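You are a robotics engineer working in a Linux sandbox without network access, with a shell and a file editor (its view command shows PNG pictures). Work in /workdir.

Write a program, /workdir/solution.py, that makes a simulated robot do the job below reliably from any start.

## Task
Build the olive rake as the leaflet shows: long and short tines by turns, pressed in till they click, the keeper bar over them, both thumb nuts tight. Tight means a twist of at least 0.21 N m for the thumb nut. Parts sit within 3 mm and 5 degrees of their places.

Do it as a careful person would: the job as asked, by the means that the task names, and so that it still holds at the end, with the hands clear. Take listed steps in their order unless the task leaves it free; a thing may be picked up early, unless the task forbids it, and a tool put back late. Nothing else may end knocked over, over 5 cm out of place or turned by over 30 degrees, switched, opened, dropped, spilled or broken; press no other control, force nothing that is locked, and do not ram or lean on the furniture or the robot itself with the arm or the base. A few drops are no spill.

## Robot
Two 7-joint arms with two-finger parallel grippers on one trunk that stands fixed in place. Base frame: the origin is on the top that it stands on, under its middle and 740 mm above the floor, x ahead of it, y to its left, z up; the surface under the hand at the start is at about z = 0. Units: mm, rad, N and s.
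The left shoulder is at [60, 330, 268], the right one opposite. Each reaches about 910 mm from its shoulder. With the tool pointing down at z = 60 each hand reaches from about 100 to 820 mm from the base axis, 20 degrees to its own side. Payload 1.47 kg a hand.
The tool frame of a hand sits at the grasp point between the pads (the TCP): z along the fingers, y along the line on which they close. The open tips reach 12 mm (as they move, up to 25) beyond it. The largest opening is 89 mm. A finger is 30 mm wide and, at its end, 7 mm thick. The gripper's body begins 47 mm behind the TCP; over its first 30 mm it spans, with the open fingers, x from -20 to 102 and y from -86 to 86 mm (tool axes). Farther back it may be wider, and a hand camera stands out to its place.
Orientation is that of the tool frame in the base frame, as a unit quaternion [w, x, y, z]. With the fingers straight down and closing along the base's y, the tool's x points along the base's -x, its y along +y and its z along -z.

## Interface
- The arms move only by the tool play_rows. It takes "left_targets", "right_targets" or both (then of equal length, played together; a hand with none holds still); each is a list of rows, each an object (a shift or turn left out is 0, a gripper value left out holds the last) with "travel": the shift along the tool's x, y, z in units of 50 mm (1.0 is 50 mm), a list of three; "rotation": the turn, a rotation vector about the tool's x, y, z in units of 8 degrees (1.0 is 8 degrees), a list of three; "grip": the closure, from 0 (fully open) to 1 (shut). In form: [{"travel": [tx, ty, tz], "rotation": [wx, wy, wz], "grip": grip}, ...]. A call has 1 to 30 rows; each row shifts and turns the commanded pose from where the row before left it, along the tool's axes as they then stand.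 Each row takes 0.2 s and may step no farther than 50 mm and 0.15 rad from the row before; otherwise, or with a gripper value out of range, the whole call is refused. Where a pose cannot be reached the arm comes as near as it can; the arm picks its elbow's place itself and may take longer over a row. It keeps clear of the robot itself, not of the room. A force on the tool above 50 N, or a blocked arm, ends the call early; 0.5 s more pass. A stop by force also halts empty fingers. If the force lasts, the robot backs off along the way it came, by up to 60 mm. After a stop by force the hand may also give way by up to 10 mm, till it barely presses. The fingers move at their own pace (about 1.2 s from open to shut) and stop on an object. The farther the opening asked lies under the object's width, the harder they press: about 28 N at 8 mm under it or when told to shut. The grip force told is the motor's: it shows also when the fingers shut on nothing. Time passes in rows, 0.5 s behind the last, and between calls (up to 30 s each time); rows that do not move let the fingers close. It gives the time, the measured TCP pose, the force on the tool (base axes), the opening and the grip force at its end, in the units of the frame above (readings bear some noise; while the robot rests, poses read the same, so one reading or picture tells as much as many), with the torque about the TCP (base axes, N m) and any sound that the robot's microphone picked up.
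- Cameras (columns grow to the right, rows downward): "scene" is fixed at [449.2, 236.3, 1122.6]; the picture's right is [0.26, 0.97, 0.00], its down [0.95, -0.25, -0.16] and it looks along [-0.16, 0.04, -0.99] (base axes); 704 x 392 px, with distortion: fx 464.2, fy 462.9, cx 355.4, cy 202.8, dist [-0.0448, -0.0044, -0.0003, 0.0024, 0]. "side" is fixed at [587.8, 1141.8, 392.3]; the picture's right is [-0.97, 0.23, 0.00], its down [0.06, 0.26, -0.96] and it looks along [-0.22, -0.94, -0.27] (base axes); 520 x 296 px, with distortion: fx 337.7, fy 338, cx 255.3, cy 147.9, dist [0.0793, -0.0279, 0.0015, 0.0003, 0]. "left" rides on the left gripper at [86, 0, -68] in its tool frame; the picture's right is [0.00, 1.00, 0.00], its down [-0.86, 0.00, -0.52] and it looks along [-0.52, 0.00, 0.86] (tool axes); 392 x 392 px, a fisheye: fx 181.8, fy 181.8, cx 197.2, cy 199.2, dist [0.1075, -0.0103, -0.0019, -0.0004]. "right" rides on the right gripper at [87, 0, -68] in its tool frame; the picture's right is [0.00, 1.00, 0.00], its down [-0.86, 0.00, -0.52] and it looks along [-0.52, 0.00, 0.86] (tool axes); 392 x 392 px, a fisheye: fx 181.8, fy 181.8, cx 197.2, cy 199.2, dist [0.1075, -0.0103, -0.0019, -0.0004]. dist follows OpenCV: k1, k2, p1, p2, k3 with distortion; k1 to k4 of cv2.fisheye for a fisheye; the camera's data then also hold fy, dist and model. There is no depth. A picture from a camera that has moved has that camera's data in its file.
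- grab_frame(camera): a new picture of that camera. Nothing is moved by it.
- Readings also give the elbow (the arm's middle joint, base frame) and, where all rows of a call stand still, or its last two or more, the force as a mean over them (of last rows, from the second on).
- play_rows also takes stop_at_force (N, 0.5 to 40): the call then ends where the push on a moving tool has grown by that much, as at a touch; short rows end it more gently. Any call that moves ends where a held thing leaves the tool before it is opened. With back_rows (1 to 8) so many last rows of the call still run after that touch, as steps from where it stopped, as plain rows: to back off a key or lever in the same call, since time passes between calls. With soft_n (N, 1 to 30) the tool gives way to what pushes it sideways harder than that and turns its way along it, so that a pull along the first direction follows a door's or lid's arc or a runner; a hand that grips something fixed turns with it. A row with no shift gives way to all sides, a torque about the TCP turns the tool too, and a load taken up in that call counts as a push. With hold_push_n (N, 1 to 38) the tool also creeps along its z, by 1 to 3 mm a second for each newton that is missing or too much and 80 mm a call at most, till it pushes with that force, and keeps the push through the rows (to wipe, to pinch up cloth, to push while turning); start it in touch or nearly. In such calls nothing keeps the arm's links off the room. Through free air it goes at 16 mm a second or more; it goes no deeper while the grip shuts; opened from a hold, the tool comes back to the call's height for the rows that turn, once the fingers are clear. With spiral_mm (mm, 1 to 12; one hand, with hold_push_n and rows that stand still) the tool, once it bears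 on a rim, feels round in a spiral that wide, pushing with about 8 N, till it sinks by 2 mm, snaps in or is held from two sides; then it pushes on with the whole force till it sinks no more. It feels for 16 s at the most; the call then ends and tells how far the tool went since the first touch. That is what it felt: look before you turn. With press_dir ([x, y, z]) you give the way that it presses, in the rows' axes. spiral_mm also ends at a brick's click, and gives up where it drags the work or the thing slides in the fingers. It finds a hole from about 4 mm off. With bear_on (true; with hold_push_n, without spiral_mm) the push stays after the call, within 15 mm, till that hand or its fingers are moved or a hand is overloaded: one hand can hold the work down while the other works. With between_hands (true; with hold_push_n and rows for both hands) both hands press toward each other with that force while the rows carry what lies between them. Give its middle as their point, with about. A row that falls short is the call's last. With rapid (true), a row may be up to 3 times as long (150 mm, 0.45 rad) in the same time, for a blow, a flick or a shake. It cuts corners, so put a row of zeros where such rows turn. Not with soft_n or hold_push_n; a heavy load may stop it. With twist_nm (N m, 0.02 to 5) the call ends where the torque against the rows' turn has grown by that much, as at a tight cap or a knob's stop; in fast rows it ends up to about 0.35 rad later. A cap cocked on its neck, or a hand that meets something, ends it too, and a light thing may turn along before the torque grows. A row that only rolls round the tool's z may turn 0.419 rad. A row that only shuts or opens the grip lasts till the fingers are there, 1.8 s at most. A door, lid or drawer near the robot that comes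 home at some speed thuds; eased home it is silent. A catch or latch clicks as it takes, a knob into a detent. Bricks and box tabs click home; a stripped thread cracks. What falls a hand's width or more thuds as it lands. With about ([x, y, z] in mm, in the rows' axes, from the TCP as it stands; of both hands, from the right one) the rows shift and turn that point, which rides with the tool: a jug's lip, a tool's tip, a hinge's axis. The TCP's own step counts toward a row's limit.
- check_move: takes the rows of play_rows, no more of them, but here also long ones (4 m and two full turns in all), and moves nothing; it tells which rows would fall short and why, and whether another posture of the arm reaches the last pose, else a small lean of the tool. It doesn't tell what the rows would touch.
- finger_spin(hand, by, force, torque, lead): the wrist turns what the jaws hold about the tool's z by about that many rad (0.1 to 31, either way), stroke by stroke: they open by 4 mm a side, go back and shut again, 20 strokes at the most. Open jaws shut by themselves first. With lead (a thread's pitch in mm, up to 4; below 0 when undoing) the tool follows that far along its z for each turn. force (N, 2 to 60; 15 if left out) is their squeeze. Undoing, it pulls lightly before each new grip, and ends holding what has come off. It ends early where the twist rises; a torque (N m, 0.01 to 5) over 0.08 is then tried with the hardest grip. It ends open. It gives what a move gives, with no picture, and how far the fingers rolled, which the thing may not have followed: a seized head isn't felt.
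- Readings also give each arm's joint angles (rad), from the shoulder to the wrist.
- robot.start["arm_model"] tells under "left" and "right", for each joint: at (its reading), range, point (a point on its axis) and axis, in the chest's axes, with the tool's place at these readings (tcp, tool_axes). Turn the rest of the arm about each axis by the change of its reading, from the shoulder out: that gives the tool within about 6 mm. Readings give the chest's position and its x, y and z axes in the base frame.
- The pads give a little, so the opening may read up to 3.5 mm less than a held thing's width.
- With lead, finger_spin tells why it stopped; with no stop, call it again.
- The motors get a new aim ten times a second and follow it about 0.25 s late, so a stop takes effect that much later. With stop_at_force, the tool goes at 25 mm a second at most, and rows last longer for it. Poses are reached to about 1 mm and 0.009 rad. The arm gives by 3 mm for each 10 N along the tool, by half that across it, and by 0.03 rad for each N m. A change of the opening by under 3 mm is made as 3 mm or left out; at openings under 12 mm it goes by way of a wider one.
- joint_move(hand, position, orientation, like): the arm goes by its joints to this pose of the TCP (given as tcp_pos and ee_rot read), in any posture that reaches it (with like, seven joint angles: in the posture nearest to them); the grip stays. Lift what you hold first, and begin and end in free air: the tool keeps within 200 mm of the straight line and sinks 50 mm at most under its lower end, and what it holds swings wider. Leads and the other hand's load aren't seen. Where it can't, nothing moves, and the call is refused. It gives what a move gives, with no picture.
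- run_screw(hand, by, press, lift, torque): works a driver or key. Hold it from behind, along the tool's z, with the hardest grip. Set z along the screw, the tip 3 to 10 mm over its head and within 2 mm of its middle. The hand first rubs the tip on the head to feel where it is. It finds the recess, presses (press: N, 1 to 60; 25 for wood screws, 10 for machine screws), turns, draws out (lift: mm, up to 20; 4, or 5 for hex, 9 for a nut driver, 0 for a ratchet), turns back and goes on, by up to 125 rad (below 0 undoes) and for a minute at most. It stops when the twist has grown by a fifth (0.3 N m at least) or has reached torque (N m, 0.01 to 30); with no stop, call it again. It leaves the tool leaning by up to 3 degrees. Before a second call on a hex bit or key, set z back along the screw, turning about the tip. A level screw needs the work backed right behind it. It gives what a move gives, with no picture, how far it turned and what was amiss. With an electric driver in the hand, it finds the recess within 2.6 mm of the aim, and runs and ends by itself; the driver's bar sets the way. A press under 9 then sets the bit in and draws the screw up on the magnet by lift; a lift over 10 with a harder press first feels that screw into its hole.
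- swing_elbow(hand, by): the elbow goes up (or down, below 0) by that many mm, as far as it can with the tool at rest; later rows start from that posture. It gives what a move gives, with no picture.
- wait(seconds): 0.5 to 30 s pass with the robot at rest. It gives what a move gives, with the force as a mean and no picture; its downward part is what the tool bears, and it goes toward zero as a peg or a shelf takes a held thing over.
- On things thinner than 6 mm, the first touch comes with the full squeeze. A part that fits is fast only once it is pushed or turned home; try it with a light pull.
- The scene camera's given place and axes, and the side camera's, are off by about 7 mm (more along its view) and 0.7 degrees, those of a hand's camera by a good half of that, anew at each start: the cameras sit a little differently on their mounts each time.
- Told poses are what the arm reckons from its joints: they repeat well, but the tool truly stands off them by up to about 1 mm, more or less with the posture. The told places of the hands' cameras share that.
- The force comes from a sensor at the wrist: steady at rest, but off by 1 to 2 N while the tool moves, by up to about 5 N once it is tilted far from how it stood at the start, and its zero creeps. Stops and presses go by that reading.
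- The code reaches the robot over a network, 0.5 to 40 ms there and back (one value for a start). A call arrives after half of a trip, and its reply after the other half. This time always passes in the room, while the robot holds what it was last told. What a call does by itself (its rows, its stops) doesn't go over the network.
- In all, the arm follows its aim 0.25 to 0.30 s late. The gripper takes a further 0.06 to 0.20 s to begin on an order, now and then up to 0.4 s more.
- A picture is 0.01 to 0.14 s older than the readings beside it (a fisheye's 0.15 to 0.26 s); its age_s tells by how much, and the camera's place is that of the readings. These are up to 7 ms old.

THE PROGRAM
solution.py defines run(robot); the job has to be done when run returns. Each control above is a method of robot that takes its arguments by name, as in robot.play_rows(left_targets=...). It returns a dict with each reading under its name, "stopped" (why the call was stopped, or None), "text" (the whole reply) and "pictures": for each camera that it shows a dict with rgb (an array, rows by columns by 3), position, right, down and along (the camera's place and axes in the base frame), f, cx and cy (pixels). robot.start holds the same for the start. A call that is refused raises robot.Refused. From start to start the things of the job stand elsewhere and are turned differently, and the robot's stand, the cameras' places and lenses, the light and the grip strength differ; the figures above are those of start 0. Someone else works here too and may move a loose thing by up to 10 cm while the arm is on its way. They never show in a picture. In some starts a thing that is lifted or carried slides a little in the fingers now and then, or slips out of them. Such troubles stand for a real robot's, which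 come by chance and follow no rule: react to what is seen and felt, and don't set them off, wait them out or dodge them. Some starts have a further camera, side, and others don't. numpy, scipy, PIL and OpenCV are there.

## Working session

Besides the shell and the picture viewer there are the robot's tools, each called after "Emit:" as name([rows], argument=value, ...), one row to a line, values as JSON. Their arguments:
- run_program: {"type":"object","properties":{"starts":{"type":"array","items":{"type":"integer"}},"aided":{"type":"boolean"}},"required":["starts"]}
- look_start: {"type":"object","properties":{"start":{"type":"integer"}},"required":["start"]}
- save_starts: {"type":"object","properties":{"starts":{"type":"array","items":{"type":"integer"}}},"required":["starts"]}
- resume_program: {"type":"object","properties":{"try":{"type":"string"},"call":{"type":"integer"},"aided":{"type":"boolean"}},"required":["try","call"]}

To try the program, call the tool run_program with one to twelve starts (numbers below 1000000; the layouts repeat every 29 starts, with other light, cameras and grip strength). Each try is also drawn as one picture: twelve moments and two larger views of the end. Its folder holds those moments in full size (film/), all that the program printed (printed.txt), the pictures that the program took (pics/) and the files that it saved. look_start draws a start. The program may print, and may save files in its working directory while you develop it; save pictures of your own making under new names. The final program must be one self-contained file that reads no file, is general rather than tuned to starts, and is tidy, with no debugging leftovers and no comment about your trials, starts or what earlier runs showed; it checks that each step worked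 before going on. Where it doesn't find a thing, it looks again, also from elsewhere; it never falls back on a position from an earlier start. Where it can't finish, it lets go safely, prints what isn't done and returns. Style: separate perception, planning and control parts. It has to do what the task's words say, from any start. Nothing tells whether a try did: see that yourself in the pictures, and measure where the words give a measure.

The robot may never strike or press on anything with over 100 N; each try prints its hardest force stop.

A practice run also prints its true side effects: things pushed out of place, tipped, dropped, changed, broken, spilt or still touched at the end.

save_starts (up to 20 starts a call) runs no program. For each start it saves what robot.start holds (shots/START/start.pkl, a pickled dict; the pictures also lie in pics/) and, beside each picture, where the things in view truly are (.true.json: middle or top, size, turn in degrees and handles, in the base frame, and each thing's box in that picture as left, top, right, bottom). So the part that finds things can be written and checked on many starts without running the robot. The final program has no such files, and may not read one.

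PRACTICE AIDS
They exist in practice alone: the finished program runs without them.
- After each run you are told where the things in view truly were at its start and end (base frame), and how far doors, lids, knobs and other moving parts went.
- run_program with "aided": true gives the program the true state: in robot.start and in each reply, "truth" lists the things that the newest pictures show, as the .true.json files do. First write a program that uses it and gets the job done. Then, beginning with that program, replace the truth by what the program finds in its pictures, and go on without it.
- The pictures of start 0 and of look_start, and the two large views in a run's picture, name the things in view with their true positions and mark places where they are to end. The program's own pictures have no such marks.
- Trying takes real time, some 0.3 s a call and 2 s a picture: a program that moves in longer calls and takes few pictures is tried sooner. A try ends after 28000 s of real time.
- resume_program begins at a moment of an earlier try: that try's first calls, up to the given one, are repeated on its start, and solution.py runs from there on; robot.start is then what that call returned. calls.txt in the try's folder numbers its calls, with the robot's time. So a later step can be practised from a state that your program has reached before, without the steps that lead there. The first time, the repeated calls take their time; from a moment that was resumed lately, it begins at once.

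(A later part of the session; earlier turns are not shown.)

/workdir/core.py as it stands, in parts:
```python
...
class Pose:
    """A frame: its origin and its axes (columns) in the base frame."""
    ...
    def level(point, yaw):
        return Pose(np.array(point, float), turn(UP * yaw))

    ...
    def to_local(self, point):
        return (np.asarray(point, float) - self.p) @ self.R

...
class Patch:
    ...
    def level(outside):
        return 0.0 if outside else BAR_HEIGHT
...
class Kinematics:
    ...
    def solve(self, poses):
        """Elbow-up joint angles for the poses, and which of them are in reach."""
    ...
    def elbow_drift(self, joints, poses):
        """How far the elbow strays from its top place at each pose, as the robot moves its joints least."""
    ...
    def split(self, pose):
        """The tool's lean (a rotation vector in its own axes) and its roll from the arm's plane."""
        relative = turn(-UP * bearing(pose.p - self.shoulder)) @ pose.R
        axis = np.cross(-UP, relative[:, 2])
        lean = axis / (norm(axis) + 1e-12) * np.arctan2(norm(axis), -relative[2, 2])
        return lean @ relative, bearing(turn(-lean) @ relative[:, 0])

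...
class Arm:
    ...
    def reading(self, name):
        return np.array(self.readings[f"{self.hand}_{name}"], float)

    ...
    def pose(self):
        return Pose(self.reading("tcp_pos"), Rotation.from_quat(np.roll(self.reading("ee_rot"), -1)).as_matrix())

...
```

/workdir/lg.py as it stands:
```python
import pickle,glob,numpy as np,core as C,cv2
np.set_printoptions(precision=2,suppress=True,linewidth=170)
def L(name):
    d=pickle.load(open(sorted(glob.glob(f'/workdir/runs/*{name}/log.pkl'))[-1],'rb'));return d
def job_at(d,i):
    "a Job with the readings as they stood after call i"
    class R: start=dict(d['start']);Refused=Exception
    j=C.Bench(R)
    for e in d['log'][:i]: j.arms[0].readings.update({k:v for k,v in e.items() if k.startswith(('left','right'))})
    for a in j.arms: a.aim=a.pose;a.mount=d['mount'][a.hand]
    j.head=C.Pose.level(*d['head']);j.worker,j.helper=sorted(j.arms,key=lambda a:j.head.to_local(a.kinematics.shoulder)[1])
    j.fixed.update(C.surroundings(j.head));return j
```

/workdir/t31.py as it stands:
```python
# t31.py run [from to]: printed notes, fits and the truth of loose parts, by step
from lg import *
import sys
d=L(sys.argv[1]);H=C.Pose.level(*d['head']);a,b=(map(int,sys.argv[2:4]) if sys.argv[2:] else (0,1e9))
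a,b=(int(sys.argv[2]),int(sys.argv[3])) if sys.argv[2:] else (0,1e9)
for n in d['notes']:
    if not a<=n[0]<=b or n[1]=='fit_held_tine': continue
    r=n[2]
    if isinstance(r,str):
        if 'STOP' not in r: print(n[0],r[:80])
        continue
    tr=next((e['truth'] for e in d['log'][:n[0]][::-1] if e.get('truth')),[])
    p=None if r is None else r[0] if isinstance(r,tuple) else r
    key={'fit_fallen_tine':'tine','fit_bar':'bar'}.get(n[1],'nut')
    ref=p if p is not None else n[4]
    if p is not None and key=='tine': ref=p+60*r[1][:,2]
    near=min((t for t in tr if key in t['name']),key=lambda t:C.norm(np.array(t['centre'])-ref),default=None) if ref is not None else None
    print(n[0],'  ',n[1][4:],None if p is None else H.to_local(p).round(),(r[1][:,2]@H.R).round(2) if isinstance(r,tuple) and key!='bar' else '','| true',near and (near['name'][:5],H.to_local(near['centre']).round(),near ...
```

```bash
cd /workdir; python - <<'P'
from lg import *
d=L('026_start12');H=C.Pose.level(*d['head'])
for c in range(484,660):
    e=d['log'][c-1]
    if e['call'] in('check_move','grab_frame') or e['stack'][1]=='look' or 560<c<589: continue
    if c>604 and e['call']!='swing_elbow' and 'go_far' not in e['stack']: continue
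    j=job_at(d,c);a=j.worker;q=a.reading('joint angles');q2=a.kinematics.solve([a.pose])[0][0]
    print(c,e['call'][:5],H.to_local(a.pose.p).round(),q.round(2)[:4],q2.round(2)[:4],a.kinematics.elbow_drift(q,[a.pose]).round(),a.reading('elbow')[2],e.get('text','').split('\n')[-1][:70] if e['call']=='swing_elbow' and c<560 else '')
    if c>640:break
print(a.kinematics.limits)
P
```

```text
485 swing [-29. -80. 159.] [ 3.06  1.18 -2.27  2.99] [ 0.63 -0.88  0.    3.01] [218.] 410.0 chest axes: [[1.0, 0.0, 0.0], [0.0, 1.0, 0.0], [0.0, 0.0, 1.0]]
486 play_ [-18. -75. 320.] [ 2.57  0.93 -2.55  2.34] [ 0.39 -0.7   0.    2.38] [202.] 478.1 
487 swing [-18. -75. 320.] [ 3.05  0.75 -2.81  2.37] [ 0.39 -0.7   0.    2.38] [92.] 516.0 chest axes: [[1.0, 0.0, 0.0], [0.0, 1.0, 0.0], [0.0, 0.0, 1.0]]
491 swing [-18. -75. 320.] [ 3.05  0.75 -2.81  2.37] [ 0.4  -0.7   0.    2.38] [93.] 516.0 chest axes: [[1.0, 0.0, 0.0], [0.0, 1.0, 0.0], [0.0, 0.0, 1.0]]
492 play_ [ -7. -86. 233.] [ 2.78  0.86 -2.58  2.61] [ 0.34 -0.72  0.    2.63] [151.] 493.0 
493 swing [ -6. -86. 233.] [ 3.    0.78 -2.75  2.63] [ 0.34 -0.72  0.    2.64] [98.] 509.9 chest axes: [[1.0, 0.0, 0.0], [0.0, 1.0, 0.0], [0.0, 0.0, 1.0]]
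497 swing [ -6. -85. 233.] [ 3.    0.78 -2.75  2.63] [ 0.34 -0.72  0.    2.64] [99.] 509.9 chest axes: [[1.0, 0.0, 0.0], [0.0, 1.0, 0.0], [0.0, 0.0, 1.0]]
498 play_ [ -38. -163.  212.] [ 2.74  1.28 -2.64  2.83] [ 0.31 -1.11  0.    2.87] [206.] 396.0 
499 swing [ -38. -163.  212.] [ 2.95  1.19 -2.77  2.85] [ 0.32 -1.11  0.    2.86] [144.] 422.1 chest axes: [[1.0, 0.0, 0.0], [0.0, 1.0, 0.0], [0.0, 0.0, 1.0]]
500 play_ [ -54. -202.  202.] [ 2.81  1.49 -2.74  2.93] [ 0.3  -1.36  0.    2.96] [197.] 340.0 
501 swing [ -54. -202.  202.] [ 2.97  1.42 -2.83  2.94] [ 0.29 -1.36  0.    2.96] [145.] 360.1 chest axes: [[1.0, 0.0, 0.0], [0.0, 1.0, 0.0], [0.0, 0.0, 1.0]]
505 swing [ -54. -202.  202.] [ 3.06  1.4  -2.89  2.95] [ 0.29 -1.35  0.    2.96] [117.] 368.1 chest axes: [[1.0, 0.0, 0.0], [0.0, 1.0, 0.0], [0.0, 0.0, 1.0]]
506 play_ [ 69. -78. 223.] [ 2.44  0.37 -2.53  2.33] [-0.03 -0.3   0.    2.34] [64.] 557.1 
510 play_ [ 15. -88. 232.] [ 2.6   0.87 -2.5   2.59] [ 0.27 -0.68  0.    2.62] [172.] 488.8 
511 swing [ 15. -88. 232.] [ 2.94  0.74 -2.75  2.61] [ 0.27 -0.68  0.    2.62] [93.] 516.9 chest axes: [[1.0, 0.0, 0.0], [0.0, 1.0, 0.0], [0.0, 0.0, 1.0]]
514 play_ [ 15. -88. 232.] [ 2.93  0.74 -2.75  2.61] [ 0.27 -0.68  0.    2.62] [93.] 516.9 
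516 swing [ 15. -88. 232.] [ 3.05  0.72 -2.84  2.61] [ 0.27 -0.68  0.    2.62] [70.] 521.9 chest axes: [[1.0, 0.0, 0.0], [0.0, 1.0, 0.0], [0.0, 0.0, 1.0]]
517 play_ [  0. -89. 320.] [ 2.51  0.96 -2.61  2.39] [ 0.26 -0.76  0.    2.43] [194.] 474.1 
518 swing [  0. -89. 320.] [ 2.88  0.83 -2.81  2.41] [ 0.26 -0.76  0.    2.43] [106.] 503.0 chest axes: [[1.0, 0.0, 0.0], [0.0, 1.0, 0.0], [0.0, 0.0, 1.0]]
519 play_ [-16. -89. 319.] [ 2.52  1.11 -2.64  2.47] [ 0.31 -0.89  0.    2.52] [228.] 439.9 
520 swing [-16. -89. 320.] [ 2.94  0.95 -2.83  2.5 ] [ 0.31 -0.89  0.    2.52] [120.] 477.9 chest axes: [[1.0, 0.0, 0.0], [0.0, 1.0, 0.0], [0.0, 0.0, 1.0]]
521 play_ [-32. -90. 320.] [ 2.57  1.28 -2.62  2.54] [ 0.48 -1.    0.    2.59] [279.] 397.0 
522 swing [-32. -90. 320.] [ 2.59  1.26 -2.63  2.54] [ 0.48 -1.    0.    2.59] [271.] 401.1 chest axes: [[1.0, 0.0, 0.0], [0.0, 1.0, 0.0], [0.0, 0.0, 1.0]]
523 play_ [-48. -90. 320.] [ 2.49  1.5  -2.54  2.53] [ 0.75 -0.98  0.    2.58] [377.] 332.9 
524 swing [-48. -90. 320.] [ 3.02  1.18 -2.66  2.58] [ 0.75 -0.98  0.    2.58] [225.] 422.0 chest axes: [[1.0, 0.0001, 0.0], [-0.0001, 1.0, 0.0], [0.0, 0.0, 1.0]]
525 play_ [-60. -91. 278.] [ 2.77  1.42 -2.39  2.62] [ 0.9  -0.88  0.    2.64] [348.] 350.0 
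526 swing [-59. -91. 278.] [ 3.    1.23 -2.47  2.64] [ 0.9  -0.88  0.    2.64] [273.] 404.0 chest axes: [[1.0, 0.0, 0.0], [0.0, 1.0, 0.0], [0.0, 0.0, 1.0]]
527 play_ [-60. -91. 112.] [ 2.95  1.44 -1.86  2.94] [ 0.81 -0.66  0.    3.  ] [343.] 321.9 
528 swing [-60. -91. 112.] [ 3.06  1.18 -1.97  2.97] [ 0.81 -0.66  0.    3.  ] [272.] 397.0 chest axes: [[1.0, 0.0, 0.0], [0.0, 1.0, 0.0], [0.0, 0.0, 1.0]]
529 play_ [-60. -91.  71.] [ 3.    1.12 -1.74  2.99] [ 0.76 -0.48  0.    3.03] [280.] 405.0 
530 swing [-60. -91.  71.] [ 3.05  0.94 -1.84  3.02] [ 0.76 -0.48  0.    3.03] [229.] 451.9 chest axes: [[1.0, 0.0, 0.0], [0.0, 1.0, 0.0], [0.0, 0.0, 1.0]]
531 play_ [-50. -90.  46.] [ 2.92  0.8  -1.71  3.02] [ 0.67 -0.34  0.    3.02] [213.] 477.8 
532 play_ [-49. -89.  46.] [ 2.91  0.79 -1.7   3.02] [ 0.66 -0.33  0.    3.02] [213.] 479.0 
533 play_ [-49. -89.  46.] [ 2.91  0.79 -1.7   3.02] [ 0.66 -0.34  0.    3.02] [212.] 479.0 
534 play_ [-43. -89.  29.] [ 2.78  0.69 -1.58  3.02] [ 0.6  -0.23  0.    3.  ] [202.] 494.1 
535 play_ [-43. -89.  29.] [ 2.78  0.69 -1.58  3.02] [ 0.6  -0.23  0.    3.  ] [202.] 494.1 
536 play_ [-43. -89.  37.] [ 2.83  0.73 -1.64  3.02] [ 0.61 -0.28  0.    3.01] [206.] 488.0 
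537 play_ [-60. -90.  78.] [ 3.06  1.   -1.86  3.01] [ 0.77 -0.52  0.    3.03] [240.] 440.2 
539 swing [-60. -90.  78.] [ 3.06  1.   -1.86  3.01] [ 0.77 -0.51  0.    3.03] [239.] 440.1 chest axes: [[1.0, 0.0, 0.0], [0.0, 1.0, 0.0], [0.0, 0.0, 1.0]]
540 play_ [-60. -91. 159.] [ 2.98  1.37 -2.09  2.9 ] [ 0.85 -0.79  0.    2.93] [313.] 352.0 
541 swing [-60. -91. 159.] [ 3.04  1.28 -2.13  2.91] [ 0.85 -0.79  0.    2.93] [285.] 379.1 chest axes: [[1.0, 0.0, 0.0], [0.0, 1.0, 0.0], [0.0, 0.0, 1.0]]
542 play_ [-60. -90. 240.] [ 2.83  1.44 -2.31  2.72] [ 0.89 -0.87  0.    2.74] [343.] 342.1 
543 swing [-60. -90. 239.] [ 3.05  1.24 -2.4   2.74] [ 0.89 -0.87  0.    2.74] [268.] 399.9 chest axes: [[1.0, 0.0, 0.0], [0.0, 1.0, 0.0], [0.0, 0.0, 1.0]]
544 play_ [-61. -90. 320.] [ 2.76  1.34 -2.47  2.51] [ 0.91 -0.86  0.    2.51] [334.] 375.1 
545 swing [-61. -90. 320.] [ 3.06  1.14 -2.56  2.53] [ 0.91 -0.86  0.    2.51] [247.] 430.0 chest axes: [[1.0, 0.0, 0.0], [0.0, 1.0, 0.0], [0.0, 0.0, 1.0]]
546 play_ [-104.  -77.  320.] [ 3.03  1.07 -2.57  2.44] [ 0.88 -0.82  0.    2.46] [233.] 446.8 
547 swing [-104.  -77.  320.] [ 3.03  1.08 -2.57  2.44] [ 0.88 -0.82  0.    2.46] [233.] 445.9 chest axes: [[1.0, 0.0, 0.0], [0.0, 1.0, 0.0], [0.0, 0.0, 1.0]]
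548 play_ [-147.  -63.  320.] [ 2.94  0.98 -2.53  2.34] [ 0.84 -0.72  0.    2.38] [223.] 465.9 
549 swing [-147.  -63.  320.] [ 3.    0.95 -2.55  2.35] [ 0.84 -0.72  0.    2.38] [209.] 472.9 chest axes: [[1.0, 0.0, 0.0], [0.0, 1.0, 0.0], [0.0, 0.0, 1.0]]
550 play_ [-192.  -51.  320.] [ 2.89  0.85 -2.45  2.24] [ 0.83 -0.58  0.    2.3 ] [201.] 492.2 
551 swing [-191.  -51.  320.] [ 3.05  0.77 -2.53  2.26] [ 0.83 -0.58  0.    2.3 ] [163.] 508.9 chest axes: [[1.0, 0.0, 0.0], [0.0, 1.0, 0.0], [0.0, 0.0, 1.0]]
552 play_ [-235.  -37.  320.] [ 2.92  0.63 -2.38  2.15] [ 0.83 -0.41  0.    2.2 ] [148.] 526.9 
553 swing [-235.  -37.  320.] [ 2.97  0.61 -2.4   2.15] [ 0.83 -0.41  0.    2.2 ] [138.] 531.0 chest axes: [[1.0, 0.0, 0.0], [0.0, 1.0, 0.0], [0.0, 0.0, 1.0]]
554 play_ [-278.  -24.  320.] [ 2.82  0.45 -2.18  2.05] [ 0.85 -0.23  0.    2.1 ] [112.] 544.9 
555 swing [-278.  -24.  320.] [ 2.94  0.39 -2.26  2.06] [ 0.85 -0.23  0.    2.1 ] [92.] 552.0 chest axes: [[1.0, 0.0, 0.0], [0.0, 1.0, 0.0], [0.0, 0.0, 1.0]]
556 play_ [-387.    9.  235.] [ 3.06 -0.76 -1.87  1.98] [0.96 0.33 0.   1.91] [169.] 469.1 
557 swing [-387.    9.  236.] [ 3.06 -0.76 -1.87  1.98] [0.95 0.33 0.   1.91] [169.] 469.1 chest axes: [[1.0, 0.0, 0.0], [0.0, 1.0, 0.0], [0.0, 0.0, 1.0]]
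558 play_ [-387.    9.  151.] [ 3.06 -1.1  -1.87  2.02] [0.97 0.49 0.   1.94] [238.] 387.1 
559 swing [-387.    9.  150.] [ 3.06 -1.1  -1.87  2.02] [0.97 0.49 0.   1.94] [238.] 387.9 chest axes: [[1.0, 0.0, 0.0], [0.0, 1.0, 0.0], [0.0, 0.0, 1.0]]
560 play_ [-387.    8.  138.] [ 3.06 -1.14 -1.88  2.02] [0.97 0.51 0.   1.94] [245.] 376.1 
589 play_ [-387.   11.  115.] [ 3.06 -1.15 -1.89  2.05] [0.99 0.5  0.   1.97] [251.] 372.9 
590 play_ [-357.   38.  132.] [ 3.04 -1.14 -1.88  1.94] [0.91 0.53 0.   1.88] [239.] 375.0 
592 swing [-358.   38.  132.] [ 3.05 -1.1  -1.91  1.94] [0.92 0.53 0.   1.87] [227.] 386.0 
593 play_ [-375.   20.  158.] [ 2.8  -0.67 -1.62  2.32] [1.08 0.07 0.   2.27] [185.] 496.1 
594 swing [-375.   20.  157.] [ 3.04 -0.2  -1.91  2.29] [1.08 0.08 0.   2.26] [53.] 550.8 
595 play_ [-393.    2.  184.] [ 3.03  0.66 -1.87  2.31] [ 1.34 -0.15  0.    2.38] [181.] 510.1 
596 swing [-392.    3.  184.] [ 3.05  0.61 -1.88  2.32] [ 1.34 -0.15  0.    2.38] [168.] 518.1 
597 play_ [-405.   -9.  202.] [ 3.04  0.85 -1.83  2.17] [ 1.5  -0.11  0.    2.24] [233.] 471.1 
598 swing [-405.  -10.  203.] [ 3.06  0.81 -1.83  2.18] [ 1.5  -0.11  0.    2.24] [221.] 481.1 
599 play_ [-405.  -10.  128.] [ 2.99  0.81 -1.64  2.27] [1.5  0.01 0.   2.34] [223.] 473.0 
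600 play_ [-405.   -9.  131.] [ 2.99  0.81 -1.64  2.27] [1.5  0.   0.   2.34] [223.] 472.9 
601 play_ [-405.  -10.  130.] [ 2.99  0.81 -1.64  2.27] [1.5  0.   0.   2.34] [223.] 472.9 
602 play_ [-404.  -10.  164.] [ 3.03  0.8  -1.74  2.24] [ 1.5  -0.06  0.    2.3 ] [220.] 477.9 
604 swing [-405.  -10.  164.] [ 3.06  0.69 -1.72  2.25] [ 1.5  -0.06  0.    2.3 ] [191.] 499.2 
605 play_ [-318.  -36.  164.] [ 3.06  1.11 -1.95  2.46] [ 1.36 -0.3   0.    2.55] [302.] 414.9 
606 swing [-319.  -36.  164.] [ 3.06  1.11 -1.95  2.45] [ 1.36 -0.3   0.    2.55] [302.] 415.8 
607 play_ [-233.  -62.  162.] [ 3.01  1.29 -2.08  2.64] [ 1.17 -0.55  0.    2.74] [336.] 372.9 
608 swing [-233.  -62.  163.] [ 3.03  1.25 -2.09  2.64] [ 1.17 -0.55  0.    2.74] [324.] 385.1 
609 play_ [-151.  -75.  162.] [ 2.85  1.32 -2.16  2.74] [ 0.89 -0.7   0.    2.83] [325.] 368.9 
610 swing [-151.  -75.  162.] [ 3.05  1.08 -2.26  2.77] [ 0.89 -0.7   0.    2.83] [246.] 435.0 
611 play_ [-71. -75. 162.] [ 2.71  1.1  -2.24  2.76] [ 0.58 -0.68  0.    2.82] [255.] 431.0 
612 swing [-71. -75. 162.] [ 3.06  0.83 -2.5   2.79] [ 0.58 -0.68  0.    2.82] [146.] 495.9 
613 play_ [  8. -75. 161.] [ 2.65  0.76 -2.38  2.72] [ 0.31 -0.56  0.    2.75] [157.] 505.9 
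614 play_ [  8. -76. 164.] [ 2.65  0.77 -2.38  2.71] [ 0.31 -0.56  0.    2.74] [157.] 504.7 
615 swing [  8. -75. 164.] [ 2.95  0.63 -2.65  2.74] [ 0.31 -0.56  0.    2.74] [88.] 531.9 
616 play_ [ 88. -45. 291.] [ 2.44  0.56 -2.47  2.25] [ 0.15 -0.42  0.    2.27] [116.] 537.9 
617 swing [ 88. -45. 291.] [ 2.9   0.44 -2.82  2.26] [ 0.15 -0.42  0.    2.27] [46.] 554.1 
634 swing [ 88.  -0. 295.] [ 2.69  0.36 -2.57  2.15] [ 0.22 -0.3   0.    2.16] [62.] 558.0 
635 play_ [ 197. -329.  401.] [ 1.8   0.55 -2.77  2.  ] [-0.78 -0.5   0.    2.01] [76.] 543.3 
636 swing [ 197. -329.  401.] [ 2.05  0.51 -2.93  2.01] [-0.78 -0.5   0.    2.01] [41.] 549.2 
639 play_ [ 126. -193.  356.] [ 2.04  0.79 -2.64  2.22] [-0.28 -0.65  0.    2.24] [152.] 506.0 
640 play_ [ 124. -192.  354.] [ 2.05  0.8  -2.64  2.23] [-0.27 -0.66  0.    2.25] [155.] 505.0 
641 swing [ 124. -192.  354.] [ 2.62  0.67 -2.98  2.25] [-0.27 -0.65  0.    2.25] [44.] 530.0 
[[-3.05  3.05]
 [-2.02  2.06]
 [-3.05  3.05]
 [-0.05  3.16]
 [-3.05  3.05]
 [-1.66  3.11]
 [-3.05  3.05]]
```

```bash
cd /workdir; python - <<'P'
from lg import *
import glob
for f in sorted(glob.glob('runs/02[56]_start*')):
    n=f.split('/')[1];d=L(n);H=C.Pose.level(*d['head']);h=job_at(d,1).worker.hand
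    q=None;out=[];prev=False
    for i,e in enumerate(d['log']):
        if h+'_joint angles' in e:
            q=np.array(e[h+'_joint angles']);m=abs(q[2])>1.57
            if m!=prev: out.append((i+1,e['call'][:5],m))
            prev=m
    print(n,len(d['log']),out[:12])
d=L('026_start12');H=C.Pose.level(*d['head'])
first=next(i for i,e in enumerate(d['log']) if abs(e.get('right_joint angles',[0,0,0])[2])>1.57)
for c in range(first-12,first+8):
    e=d['log'][c-1]
    if e['call'] in('check_move','grab_frame') or e['stack'][1]=='look': continue
    j=job_at(d,c);a=j.worker;q=a.reading('joint angles');q2=a.kinematics.solve([a.pose])[0][0]
    print(c,e['call'][:5],list(e['kw'].values())[:1],H.to_local(a.pose.p).round(),q.round(2),q2.round(2)[:4],a.kinematics.elbow_drift(q,[a.pose]).round())
P
```

```text
025_start10 948 []
025_start2 836 []
025_start21 883 []
025_start7 1201 []
026_start11 2979 [(812, 'play_', np.True_), (866, 'play_', np.False_)]
026_start12 973 [(272, 'play_', np.True_), (474, 'play_', np.False_), (479, 'play_', np.True_)]
026_start13 1084 [(588, 'play_', np.True_), (591, 'play_', np.False_)]
026_start14 2712 [(2063, 'play_', np.True_)]
026_start15 1986 []
026_start16 1614 [(1084, 'play_', np.True_), (1098, 'swing', np.False_), (1131, 'play_', np.True_), (1140, 'play_', np.False_), (1177, 'play_', np.True_), (1191, 'swing', np.False_), (1222, 'play_', np.True_), (1235, 'swing', np.False_), (1267, 'play_', np.True_), (1281, 'swing', np.False_), (1354, 'play_', np.True_), (1367, 'play_', np.False_)]
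026_start18 764 []
026_start9 927 []
259 play_ [1] [-110.    1.  276.] [ 0.8  -0.5  -0.04  2.37 -0.02  1.27  1.56] [ 0.74 -0.5   0.    2.37] [7.]
260 play_ [9] [-110.    2.  250.] [ 0.79 -0.48 -0.04  2.44 -0.02  1.19  1.56] [ 0.75 -0.48  0.    2.43] [6.]
261 play_ [2] [-110.    2.  249.] [ 0.79 -0.49 -0.04  2.44 -0.02  1.19  1.56] [ 0.75 -0.49  0.    2.44] [6.]
262 play_ [1] [-110.    2.  249.] [ 0.79 -0.49 -0.04  2.44 -0.02  1.18  1.55] [ 0.74 -0.49  0.    2.44] [6.]
263 play_ [1] [-110.    3.  249.] [ 0.79 -0.48 -0.04  2.44 -0.02  1.18  1.55] [ 0.74 -0.48  0.    2.44] [6.]
264 play_ [1] [-110.    3.  249.] [ 0.79 -0.48 -0.04  2.44 -0.02  1.18  1.55] [ 0.75 -0.48  0.    2.44] [6.]
265 play_ [1] [-110.    4.  249.] [ 0.79 -0.48 -0.04  2.44 -0.02  1.18  1.55] [ 0.74 -0.48  0.    2.44] [6.]
266 play_ [1] [-110.    4.  249.] [ 0.79 -0.48 -0.04  2.44 -0.02  1.18  1.55] [ 0.74 -0.48  0.    2.43] [6.]
267 play_ [1] [-110.    4.  248.] [ 0.79 -0.48 -0.04  2.44 -0.02  1.18  1.55] [ 0.75 -0.48  0.    2.44] [6.]
268 play_ [4] [-110.    3.  248.] [ 0.78 -0.48 -0.03  2.44 -0.02  1.18  1.55] [ 0.75 -0.48  0.    2.44] [5.]
269 play_ [1] [-110.    3.  248.] [ 0.78 -0.49 -0.04  2.45 -0.02  1.17  1.55] [ 0.74 -0.49  0.    2.45] [6.]
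270 play_ [2] [-109.   -1.  295.] [ 0.77 -0.52 -0.02  2.34 -0.01  1.31  1.54] [ 0.74 -0.52  0.    2.33] [4.]
272 play_ [30] [242.  -9. 202.] [ 1.82 -0.32 -1.78  2.01 -0.35  1.09 -2.17] [-0.06  0.08  0.    2.02] [83.]
273 swing ['right'] [242.  -9. 202.] [ 1.88 -0.25 -1.87  2.02 -0.27  1.07 -2.22] [-0.06  0.08  0.    2.02] [63.]
274 play_ [15] [242.  -9. 128.] [ 2.02 -0.39 -2.02  2.1  -0.45  0.91 -2.1 ] [-0.06  0.18  0.    2.12] [94.]
275 play_ [1] [242.  -9. 130.] [ 2.02 -0.39 -2.01  2.1  -0.44  0.92 -2.11] [-0.07  0.18  0.    2.12] [93.]
276 play_ [1] [242.  -9. 130.] [ 2.02 -0.39 -2.01  2.1  -0.44  0.92 -2.11] [-0.07  0.18  0.    2.12] [93.]
277 play_ [5] [242. -10. 163.] [ 1.96 -0.32 -1.95  2.07 -0.36  0.98 -2.17] [-0.07  0.13  0.    2.08] [79.]
```

```bash
cd /workdir; python t31.py 026_start11 700 1000; python lv.py 026_start11 706 730 | cut -c1-100;  python lv.py 026_start11 800 840 | grep -v look_at| cut -c1-100
```

```text
701    nut [  19. -102.   16.]  | true ('thumb', array([  19., -102.,    8.]), 0)
706    nut [  19. -102.   16.]  | true ('thumb', array([  19., -102.,    8.]), 0)
717 thumb nut 1: it slipped out of the fingers
726 thumb nut 1: it is not on its stud
747    fallen_nut None  | true ('thumb', array([ 180., -200.,    8.]), 0)
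770    fallen_nut [ 180. -200.    0.] [0. 0. 1.] | true ('thumb', array([ 180., -200.,    8.]), 0)
774    nut [ 180. -200.   16.]  | true ('thumb', array([ 180., -200.,    8.]), 0)
810    fallen_nut [ 461. -266.    0.] [0. 0. 1.] | true ('thumb', array([ 460., -266.,    8.]), 0)
815    nut [ 460. -266.   16.]  | true ('thumb', array([ 460., -266.,    8.]), 0)
822 thumb nut 1: there is no way to carry it to the head
846    fallen_nut [ 414. -371.   15.] [ 0.42 -0.91  0.  ] | true ('thumb', array([ 416., -379.,   14.]), 90)
895    fallen_nut [-299. -146.    0.] [0. 0. 1.] | true ('thumb', array([-300., -145.,    8.]), 0)
899    nut None  | true None
922    fallen_nut [-303. -240.    0.] [0. 0. 1.] | true ('thumb', array([-305., -239.,    8.]), 0)
926    nut [-304. -240.   16.]  | true ('thumb', array([-305., -239.,    8.]), 0)
938    nut [-151.   -1.  200.]  | true ('thumb', array([-152.,   -1.,  192.]), 0)
   > fit_nut [  18.9 -102.2   16. ]
707 move/pick 2  19.3 -103.4 47.6 w 41.4  
708 centre/pick 1  19.4 -102.8 48.3 w 41.4  
709 centre/pick 1  18.6 -102.5 48.5 w 41.4  
710 pick/take 6 5.0  18.3 -102.2 29.6 w 41.4  
711 shut/pick 1  18.3 -102.0 29.7 w 29.6  
712 pick/take 2  18.1 -102.0 38.1 w 29.6  
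713 pick/take 2  18.3 -102.6 52.8 w 29.6  
715 go_far/carry 24  -152.9 -1.5 213.5 w 29.6  
717 open/look 1  -152.9 -1.7 213.4 w 14.1  
   > print thumb nut 1: it slipped out of the fingers
718 open/come_back 1  -152.9 -1.6 213.4 w 42.2  
720 go_far/come_back 1  -152.2 0.1 213.1 w 42.2  
721 feel_down/come_back 10 5.0  -151.9 0.9 173.8 w 42.2  
722 regrip/tighten 5  -151.8 1.0 173.5 w 38.9  
723 regrip/tighten 2  -151.9 0.9 173.5 w 7.0  
724 open/leave 1  -151.9 0.9 173.4 w 42.2  
725 move/leave 6  -151.2 1.1 173.0 w 42.2  
726 move/leave 4  -152.1 0.1 320.2 w 42.2  
   > print thumb nut 1: it is not on its stud
728 go_far/look_at 1  -164.1 0.9 319.9 w 42.2  
   > fit_fallen_nut (array([ 460.6, -266. ,    0. ]), array([0., 0., 1.]))
812 go_far/approach 6  459.7 -266.5 75.6 w 44.0  
813 go_far/approach left 200.0  459.8 -266.6 75.4 w 44.0  
   > fit_nut [ 460.4 -265.9   16. ]
816 move/pick 2  458.9 -265.8 47.8 w 44.0  
817 centre/pick 1  461.2 -266.4 48.7 w 44.0  
818 centre/pick 1  460.0 -266.0 48.8 w 44.0  
819 pick/take 6 5.0  460.1 -265.5 30.4 w 44.0  
820 shut/pick 1  460.3 -265.6 30.5 w 28.9  
821 pick/take 2  459.9 -265.6 38.3 w 28.9  
822 pick/take 2  459.8 -266.3 52.9 w 28.9  
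   > print thumb nut 1: there is no way to carry it to the head
824 go_far/set_aside left 200.0  460.0 -265.6 53.3 w 28.9  
825 go_far/set_aside 26  400.1 -379.6 281.1 w 0.0 S 
826 open/go_far 1  400.1 -379.6 281.1 w 14.1  
```

```bash
cd /workdir; python lv.py 026_start11 845 880 | cut -c1-100; python - <<'P'
from lg import *
d=L('026_start11');H=C.Pose.level(*d['head']);last=None
for i,e in enumerate(d['log'][700:1000],701):
    if e.get('truth'):
        s=[(H.to_local(t['centre']).round().tolist(),t['tilt']) for t in e['truth'] if 'nut' in t['name']]
        if s!=last and s: print(i,s)
        last=s or last
P
```

```text
   > fit_fallen_nut (array([ 413.8, -371.1,   15. ]), array([ 0.42, -0.91,  0.  ]))
847 open/approach 1  412.8 -373.4 140.5 w 42.2  
849 go_far/approach 26  427.4 -400.7 70.3 w 42.2  
850 move/pick 2  422.6 -389.8 46.2 w 42.2  
851 pick/take 6 5.0  419.4 -382.1 30.4 w 42.2  
852 shut/pick 1  419.2 -382.1 30.4 w 27.8  
853 pick/take 2  419.5 -382.2 38.3 w 27.8  
854 pick/take 4  427.4 -400.6 78.9 w 27.8  
856 go_far/set_aside 17  350.6 -352.8 319.1 w 27.8  
857 go_far/set_aside left 200.0  350.8 -352.9 319.1 w 27.8  
858 go_far/set_aside 4  288.2 -313.6 319.3 w 27.8  
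859 go_far/set_aside left 200.0  288.4 -313.6 319.1 w 27.8  
860 go_far/set_aside 4  272.9 -258.6 319.5 w 27.8  
861 go_far/set_aside left 200.0  273.0 -258.6 319.1 w 27.8  
862 go_far/set_aside 4  260.7 -198.0 318.8 w 27.8  
863 go_far/set_aside left 200.0  260.9 -198.2 318.6 w 27.8  
864 go_far/set_aside 9  177.3 -74.0 319.1 w 27.8  
865 go_far/set_aside left 200.0  177.6 -74.3 319.1 w 27.8  
866 go_far/set_aside 30  -315.8 -148.9 276.1 w 27.8  
867 go_far/set_aside 3  -315.9 -148.5 211.0 w 27.8  
868 go_far/set_aside 1  -315.6 -144.8 211.0 w 27.8  
869 go_far/set_aside left 200.0  -315.7 -144.5 211.8 w 27.8  
870 go_far/set_aside 7  -316.3 -144.5 58.6 w 27.8  
871 feel_down/put_down 13 3.0  -315.4 -144.7 24.9 w 27.8 S 
872 open/put_down 1  -315.4 -144.7 24.9 w 42.2  
873 put_down/set_aside 3  -354.7 -145.2 62.6 w 42.2  
875 go_far/look_at 8  -287.5 -144.2 318.9 w 42.2  
879 go_far/look_at 5  -336.8 -152.6 134.6 w 42.2  
701 [([19.0, -102.0, 8.0], 0), ([180.0, -200.0, 8.0], 0)]
730 [([-701.0, -531.0, -732.0], 0), ([180.0, -200.0, 8.0], 0)]
794 [([-701.0, -531.0, -732.0], 0), ([460.0, -266.0, 8.0], 0)]
830 [([-701.0, -531.0, -732.0], 0), ([416.0, -379.0, 14.0], 90)]
877 [([-701.0, -531.0, -732.0], 0), ([-300.0, -145.0, 8.0], 0)]
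899 [([-701.0, -531.0, -732.0], 0), ([-305.0, -239.0, 8.0], 0)]
938 [([-701.0, -531.0, -732.0], 0), ([-152.0, -1.0, 192.0], 0)]
```

```bash
cd /workdir; python t31.py 026_start13 680 900; python lv.py 026_start13 684 700 | cut -c1-100; python lv.py 026_start13 785 850 | cut -c1-100 | grep -v "regrip"
```

```text
687 thumb nut 1: it slipped out of the fingers
708    fallen_nut [ 210. -149.   16.] [ 0.  0. -1.] | true ('thumb', array([ 280., -149.,    8.]), 0)
713    nut [ 210. -149.   16.]  | true ('thumb', array([ 280., -149.,    8.]), 0)
746    fallen_nut [ 198. -141.    0.] [0. 0. 1.] | true ('thumb', array([ 197., -143.,    8.]), 0)
750    nut [ 198. -141.   16.]  | true ('thumb', array([ 197., -143.,    8.]), 0)
764    nut [-152.   -0.  201.]  | true ('thumb', array([-153.,   -1.,  193.]), 0)
834 thumb nut 1: it binds before it is down on the bar
686 go_far/carry 30  194.6 -98.7 74.1 w 0.0 S 
687 open/go_far 1  194.6 -98.8 74.0 w 14.1  
   > print thumb nut 1: it slipped out of the fingers
689 go_far/look_at 6  182.3 -97.6 319.5 w 14.1  
693 go_far/look_at 5  245.5 -156.3 134.7 w 14.1  
697 go_far/look_at 30  212.5 -156.6 140.1 w 14.1  
698 go_far/look_at 4  208.2 -156.4 141.0 w 14.1  
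786 tighten/<module> 1  -151.8 -1.0 171.4 w 27.8  
789 tighten/<module> 1  -152.2 0.0 172.4 w 27.8  
790 tighten/<module> 1  -152.2 0.0 172.4 w 27.8  
791 tighten/<module> 1  -152.1 -0.1 172.4 w 27.8  
792 tighten/<module> 1  -152.1 -0.1 172.4 w 27.8  
793 tighten/<module> 1  -152.1 -0.1 172.4 w 27.8  
794 tighten/<module> 1  -152.1 -0.1 172.3 w 27.8  
795 tighten/<module> 1  -152.0 -0.1 172.3 w 27.8  
796 tighten/<module> 1  -152.0 -0.1 172.3 w 27.8  
797 tighten/<module> 1  -152.5 -0.1 172.3 w 27.8  
798 tighten/<module> 1  -152.5 -0.2 172.3 w 27.8  
799 tighten/<module> 1  -152.5 -0.3 172.3 w 27.8  
800 tighten/<module> 1  -152.5 -0.3 172.3 w 27.8  
801 tighten/<module> 1  -152.5 -0.3 172.3 w 27.8  
802 tighten/<module> 1  -152.5 -0.3 172.2 w 27.8  
803 tighten/<module> 1  -152.5 -0.3 172.2 w 27.8  
804 tighten/<module> 1  -152.5 -0.3 172.2 w 27.8  
805 tighten/<module> 1  -152.7 -0.6 172.3 w 27.8  
806 tighten/<module> 1  -152.7 -0.6 172.3 w 27.8  
807 tighten/<module> 1  -152.7 -0.6 172.3 w 27.8  
808 tighten/<module> 1  -152.7 -0.7 172.3 w 27.8  
811 tighten/<module> 1  -152.8 -0.5 172.3 w 28.1  
812 tighten/<module> 1  -152.8 -0.5 172.3 w 28.1  
813 tighten/<module> 1  -152.7 -0.5 172.3 w 28.1  
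814 tighten/<module> 1  -152.7 -0.5 172.3 w 28.1  
815 tighten/<module> 1  -152.7 -0.5 172.2 w 28.1  
816 tighten/<module> 1  -152.7 -0.5 172.2 w 28.1  
817 tighten/<module> 1  -152.7 -0.5 172.2 w 28.1  
818 tighten/<module> 1  -152.7 -0.5 172.2 w 28.1  
819 tighten/<module> 1  -152.7 -0.5 172.2 w 28.1  
820 tighten/<module> 1  -152.7 -0.5 172.2 w 28.1  
821 tighten/<module> 1  -152.7 -0.5 172.2 w 28.1  
822 tighten/<module> 1  -152.7 -0.5 172.2 w 28.1  
823 tighten/<module> 1  -152.7 -0.5 172.2 w 28.1  
824 tighten/<module> 1  -152.7 -0.5 172.1 w 28.1  
825 tighten/<module> 1  -152.7 -0.5 172.1 w 28.1  
826 tighten/<module> 1  -152.8 -0.6 172.1 w 28.1  
827 tighten/<module> 1  -152.8 -0.6 172.1 w 27.8  
828 tighten/<module> 1  -152.8 -0.6 172.1 w 27.8  
829 tighten/<module> 1  -152.9 -0.8 172.1 w 27.8  
830 tighten/<module> 1  -152.8 -1.0 172.1 w 27.8  
831 open/leave 1  -153.0 -0.5 172.7 w 42.2  
832 move/leave 7  -152.3 -0.3 172.6 w 42.2  
833 move/leave 4  -151.4 -1.3 318.6 w 42.2  
834 move/leave 1  -152.6 1.3 319.6 w 42.2  
   > print thumb nut 1: it binds before it is down on the bar
836 go_far/come_back 3  -152.9 0.4 214.2 w 42.2  
837 feel_down/come_back 10 5.0  -152.5 0.2 173.3 w 42.2  
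840 tighten/<module> 5 0.12  -152.4 -0.2 173.6 w 28.1  
843 tighten/<module> 5 0.12  -152.5 -0.2 173.4 w 28.1  
846 tighten/<module> 5 0.12  -152.4 -0.5 173.2 w 28.1  
849 tighten/<module> 5 0.12  -152.2 -0.3 173.9 w 28.1  
```

```bash
cd /workdir; python t31.py 026_start16 810 1540; python t31.py 026_start14 1650 2712
```

```text
815 thumb nut 1: it slipped out of the fingers
836    fallen_nut [152. -58.  16.] [-0.  0. -1.] | true ('thumb', array([153., -59.,   8.]), 180)
841    nut [153. -59.  16.]  | true ('thumb', array([153., -59.,   8.]), 180)
879    fallen_nut [-187. -143.   15.] [ 1.   -0.02  0.  ] | true ('thumb', array([-179., -144.,   14.]), 90)
915    fallen_nut [-180. -144.    0.] [0. 0. 1.] | true ('thumb', array([-179., -145.,    8.]), 0)
919    nut [-179. -144.   16.]  | true ('thumb', array([-179., -145.,    8.]), 0)
929    nut [-151.    2.  201.]  | true ('thumb', array([-151.,    0.,  193.]), 0)
1038    fallen_nut [316. -79.   0.] [0. 0. 1.] | true ('thumb', array([315., -80.,   8.]), 0)
1046    nut [316. -79.  16.]  | true ('thumb', array([315., -80.,   8.]), 0)
1078    fallen_nut [ 300. -105.    0.] [0. 0. 1.] | true ('thumb', array([ 300., -105.,    8.]), 0)
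1087    nut [ 300. -105.   16.]  | true ('thumb', array([ 300., -105.,    8.]), 0)
1123    fallen_nut [ 300. -105.    0.] [0. 0. 1.] | true ('thumb', array([ 300., -105.,    8.]), 0)
1134    nut [ 300. -105.   16.]  | true ('thumb', array([ 300., -105.,    8.]), 0)
1169    fallen_nut [ 301. -105.    0.] [0. 0. 1.] | true ('thumb', array([ 300., -105.,    8.]), 0)
1180    nut [ 300. -105.   16.]  | true ('thumb', array([ 300., -105.,    8.]), 0)
1215    fallen_nut [ 300. -105.    0.] [0. 0. 1.] | true ('thumb', array([ 301., -105.,    8.]), 0)
1225    nut [ 300. -104.   16.]  | true ('thumb', array([ 301., -105.,    8.]), 0)
1261    fallen_nut [ 301. -106.    0.] [0. 0. 1.] | true ('thumb', array([ 300., -105.,    8.]), 0)
1270    nut [ 300. -105.   16.]  | true ('thumb', array([ 300., -105.,    8.]), 0)
1284 thumb nut 2: it can't be taken from above
1307    fallen_nut [ 303. -104.    0.] [0. 0. 1.] | true ('thumb', array([ 303., -104.,    8.]), 0)
1316    nut [ 302. -104.   16.]  | true ('thumb', array([ 303., -104.,    8.]), 0)
1323 thumb nut 2: it slipped out of the fingers
1347    fallen_nut [ 287. -104.    0.] [0. 0. 1.] | true ('thumb', array([ 287., -105.,    8.]), 0)
1357    nut [ 287. -105.   16.]  | true ('thumb', array([ 287., -105.,    8.]), 0)
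1370 thumb nut 2: it slipped out of the fingers
1395    fallen_nut [  57. -128.   16.] [-0.  0. -1.] | true ('thumb', array([  56., -128.,    8.]), 180)
1400    nut [  58. -128.   16.]  | true ('thumb', array([  56., -128.,    8.]), 180)
1436    fallen_nut [-189. -146.   15.] [0.99 0.12 0.  ] | true ('thumb', array([-181., -146.,   14.]), 90)
1448 thumb nut 2: it slipped out of the fingers
1470    fallen_nut [-129. -120.   16.] [-0.  0. -1.] | true ('thumb', array([-130., -120.,    8.]), 180)
1475    nut [-129. -120.   16.]  | true ('thumb', array([-130., -120.,    8.]), 180)
1485 thumb nut 2: it slipped out of the fingers
1507    fallen_nut [-193. -145.    0.] [0. 0. 1.] | true ('thumb', array([-193., -147.,    8.]), 0)
1512    nut [-192. -146.   16.]  | true ('thumb', array([-193., -147.,    8.]), 0)
1524    nut [152.  -1. 200.]  | true ('thumb', array([152.,  -0., 193.]), 0)
1659 keeper bar: it slipped out of the fingers
1667    bar [-189.  -96.    0.]  | true ('keepe', array([-266., -220.,    6.]), 0)
1672    bar [-190.  -96.    0.]  | true ('keepe', array([-266., -220.,    6.]), 0)
1707    nut [ 257. -151.   16.]  | true ('thumb', array([ 257., -150.,    8.]), 0)
1725    nut [ 260. -153.   16.]  | true ('thumb', array([ 257., -150.,    8.]), 0)
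1732 thumb nut 1: there is no room to put it down
1769    fallen_nut [ 258. -154.    0.] [0. 0. 1.] | true ('thumb', array([ 257., -153.,    8.]), 0)
1787    nut [ 261. -156.   16.]  | true ('thumb', array([ 257., -153.,    8.]), 0)
1793 thumb nut 1: there is no room to put it down
1832    fallen_nut [ 258. -158.    0.] [0. 0. 1.] | true ('thumb', array([ 258., -156.,    8.]), 0)
1850    nut [ 261. -160.   16.]  | true ('thumb', array([ 258., -156.,    8.]), 0)
1858 thumb nut 1: there is no room to put it down
1900    fallen_nut [ 259. -161.    0.] [0. 0. 1.] | true ('thumb', array([ 259., -160.,    8.]), 0)
1921    nut [ 262. -163.   16.]  | true ('thumb', array([ 259., -160.,    8.]), 0)
1928 thumb nut 1: it slipped out of the fingers
1964    fallen_nut [ 223. -139.   16.] [-0.  0. -1.] | true ('thumb', array([ 223., -137.,    8.]), 180)
1969    nut [ 224. -139.   16.]  | true ('thumb', array([ 223., -137.,    8.]), 180)
1979 thumb nut 1: it slipped out of the fingers
2004    fallen_nut [ 185. -127.   16.] [-0.  0. -1.] | true ('thumb', array([ 223., -137.,    8.]), 180)
2009    nut [ 185. -127.   16.]  | true ('thumb', array([ 223., -137.,    8.]), 180)
2019 thumb nut 1: it slipped out of the fingers
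2046    fallen_nut [ 169. -117.   16.] [-0. -0. -1.] | true ('thumb', array([ 170., -116.,    8.]), 180)
2051    nut [ 169. -117.   16.]  | true ('thumb', array([ 170., -116.,    8.]), 180)
2095    fallen_nut [-199. -147.    0.] [0. 0. 1.] | true ('thumb', array([-199., -146.,    8.]), 0)
2099    nut [-199. -147.   16.]  | true ('thumb', array([-199., -146.,    8.]), 0)
2110    nut [-150.   -1.  200.]  | true ('thumb', array([-151.,   -0.,  192.]), 0)
2299    fallen_nut [ 316. -152.    0.] [0. 0. 1.] | true ('thumb', array([ 316., -152.,    8.]), 0)
2315    nut [ 316. -152.   16.]  | true ('thumb', array([ 316., -152.,    8.]), 0)
2327 thumb nut 2: it slipped out of the fingers
2375    fallen_nut [150. -80.  16.] [-0.  0. -1.] | true ('thumb', array([150., -79.,   8.]), 180)
2412    nut [149. -80.  16.]  | true ('thumb', array([150., -79.,   8.]), 180)
2460    fallen_nut [-115. -144.   16.] [-0.  0. -1.] | true ('thumb', array([-115., -143.,    8.]), 180)
2467    nut [-116. -144.   16.]  | true ('thumb', array([-115., -143.,    8.]), 180)
2475 thumb nut 2: it slipped out of the fingers
2506    fallen_nut [-111. -142.   16.] [-0.  0. -1.] | true ('thumb', array([-115., -143.,    8.]), 180)
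2514    nut [-111. -143.   16.]  | true ('thumb', array([-115., -143.,    8.]), 180)
2556    fallen_nut [-188. -144.   15.] [ 1.   -0.02  0.  ] | true ('thumb', array([-180., -144.,   14.]), 90)
2598    fallen_nut [-219. -149.    0.] [0. 0. 1.] | true ('thumb', array([-219., -147.,    8.]), 0)
2602    nut [-219. -149.   16.]  | true ('thumb', array([-219., -147.,    8.]), 0)
2625    nut [153.  -1. 202.]  | true ('thumb', array([154.,   0., 193.]), 0)
2712 The rake is built.
```

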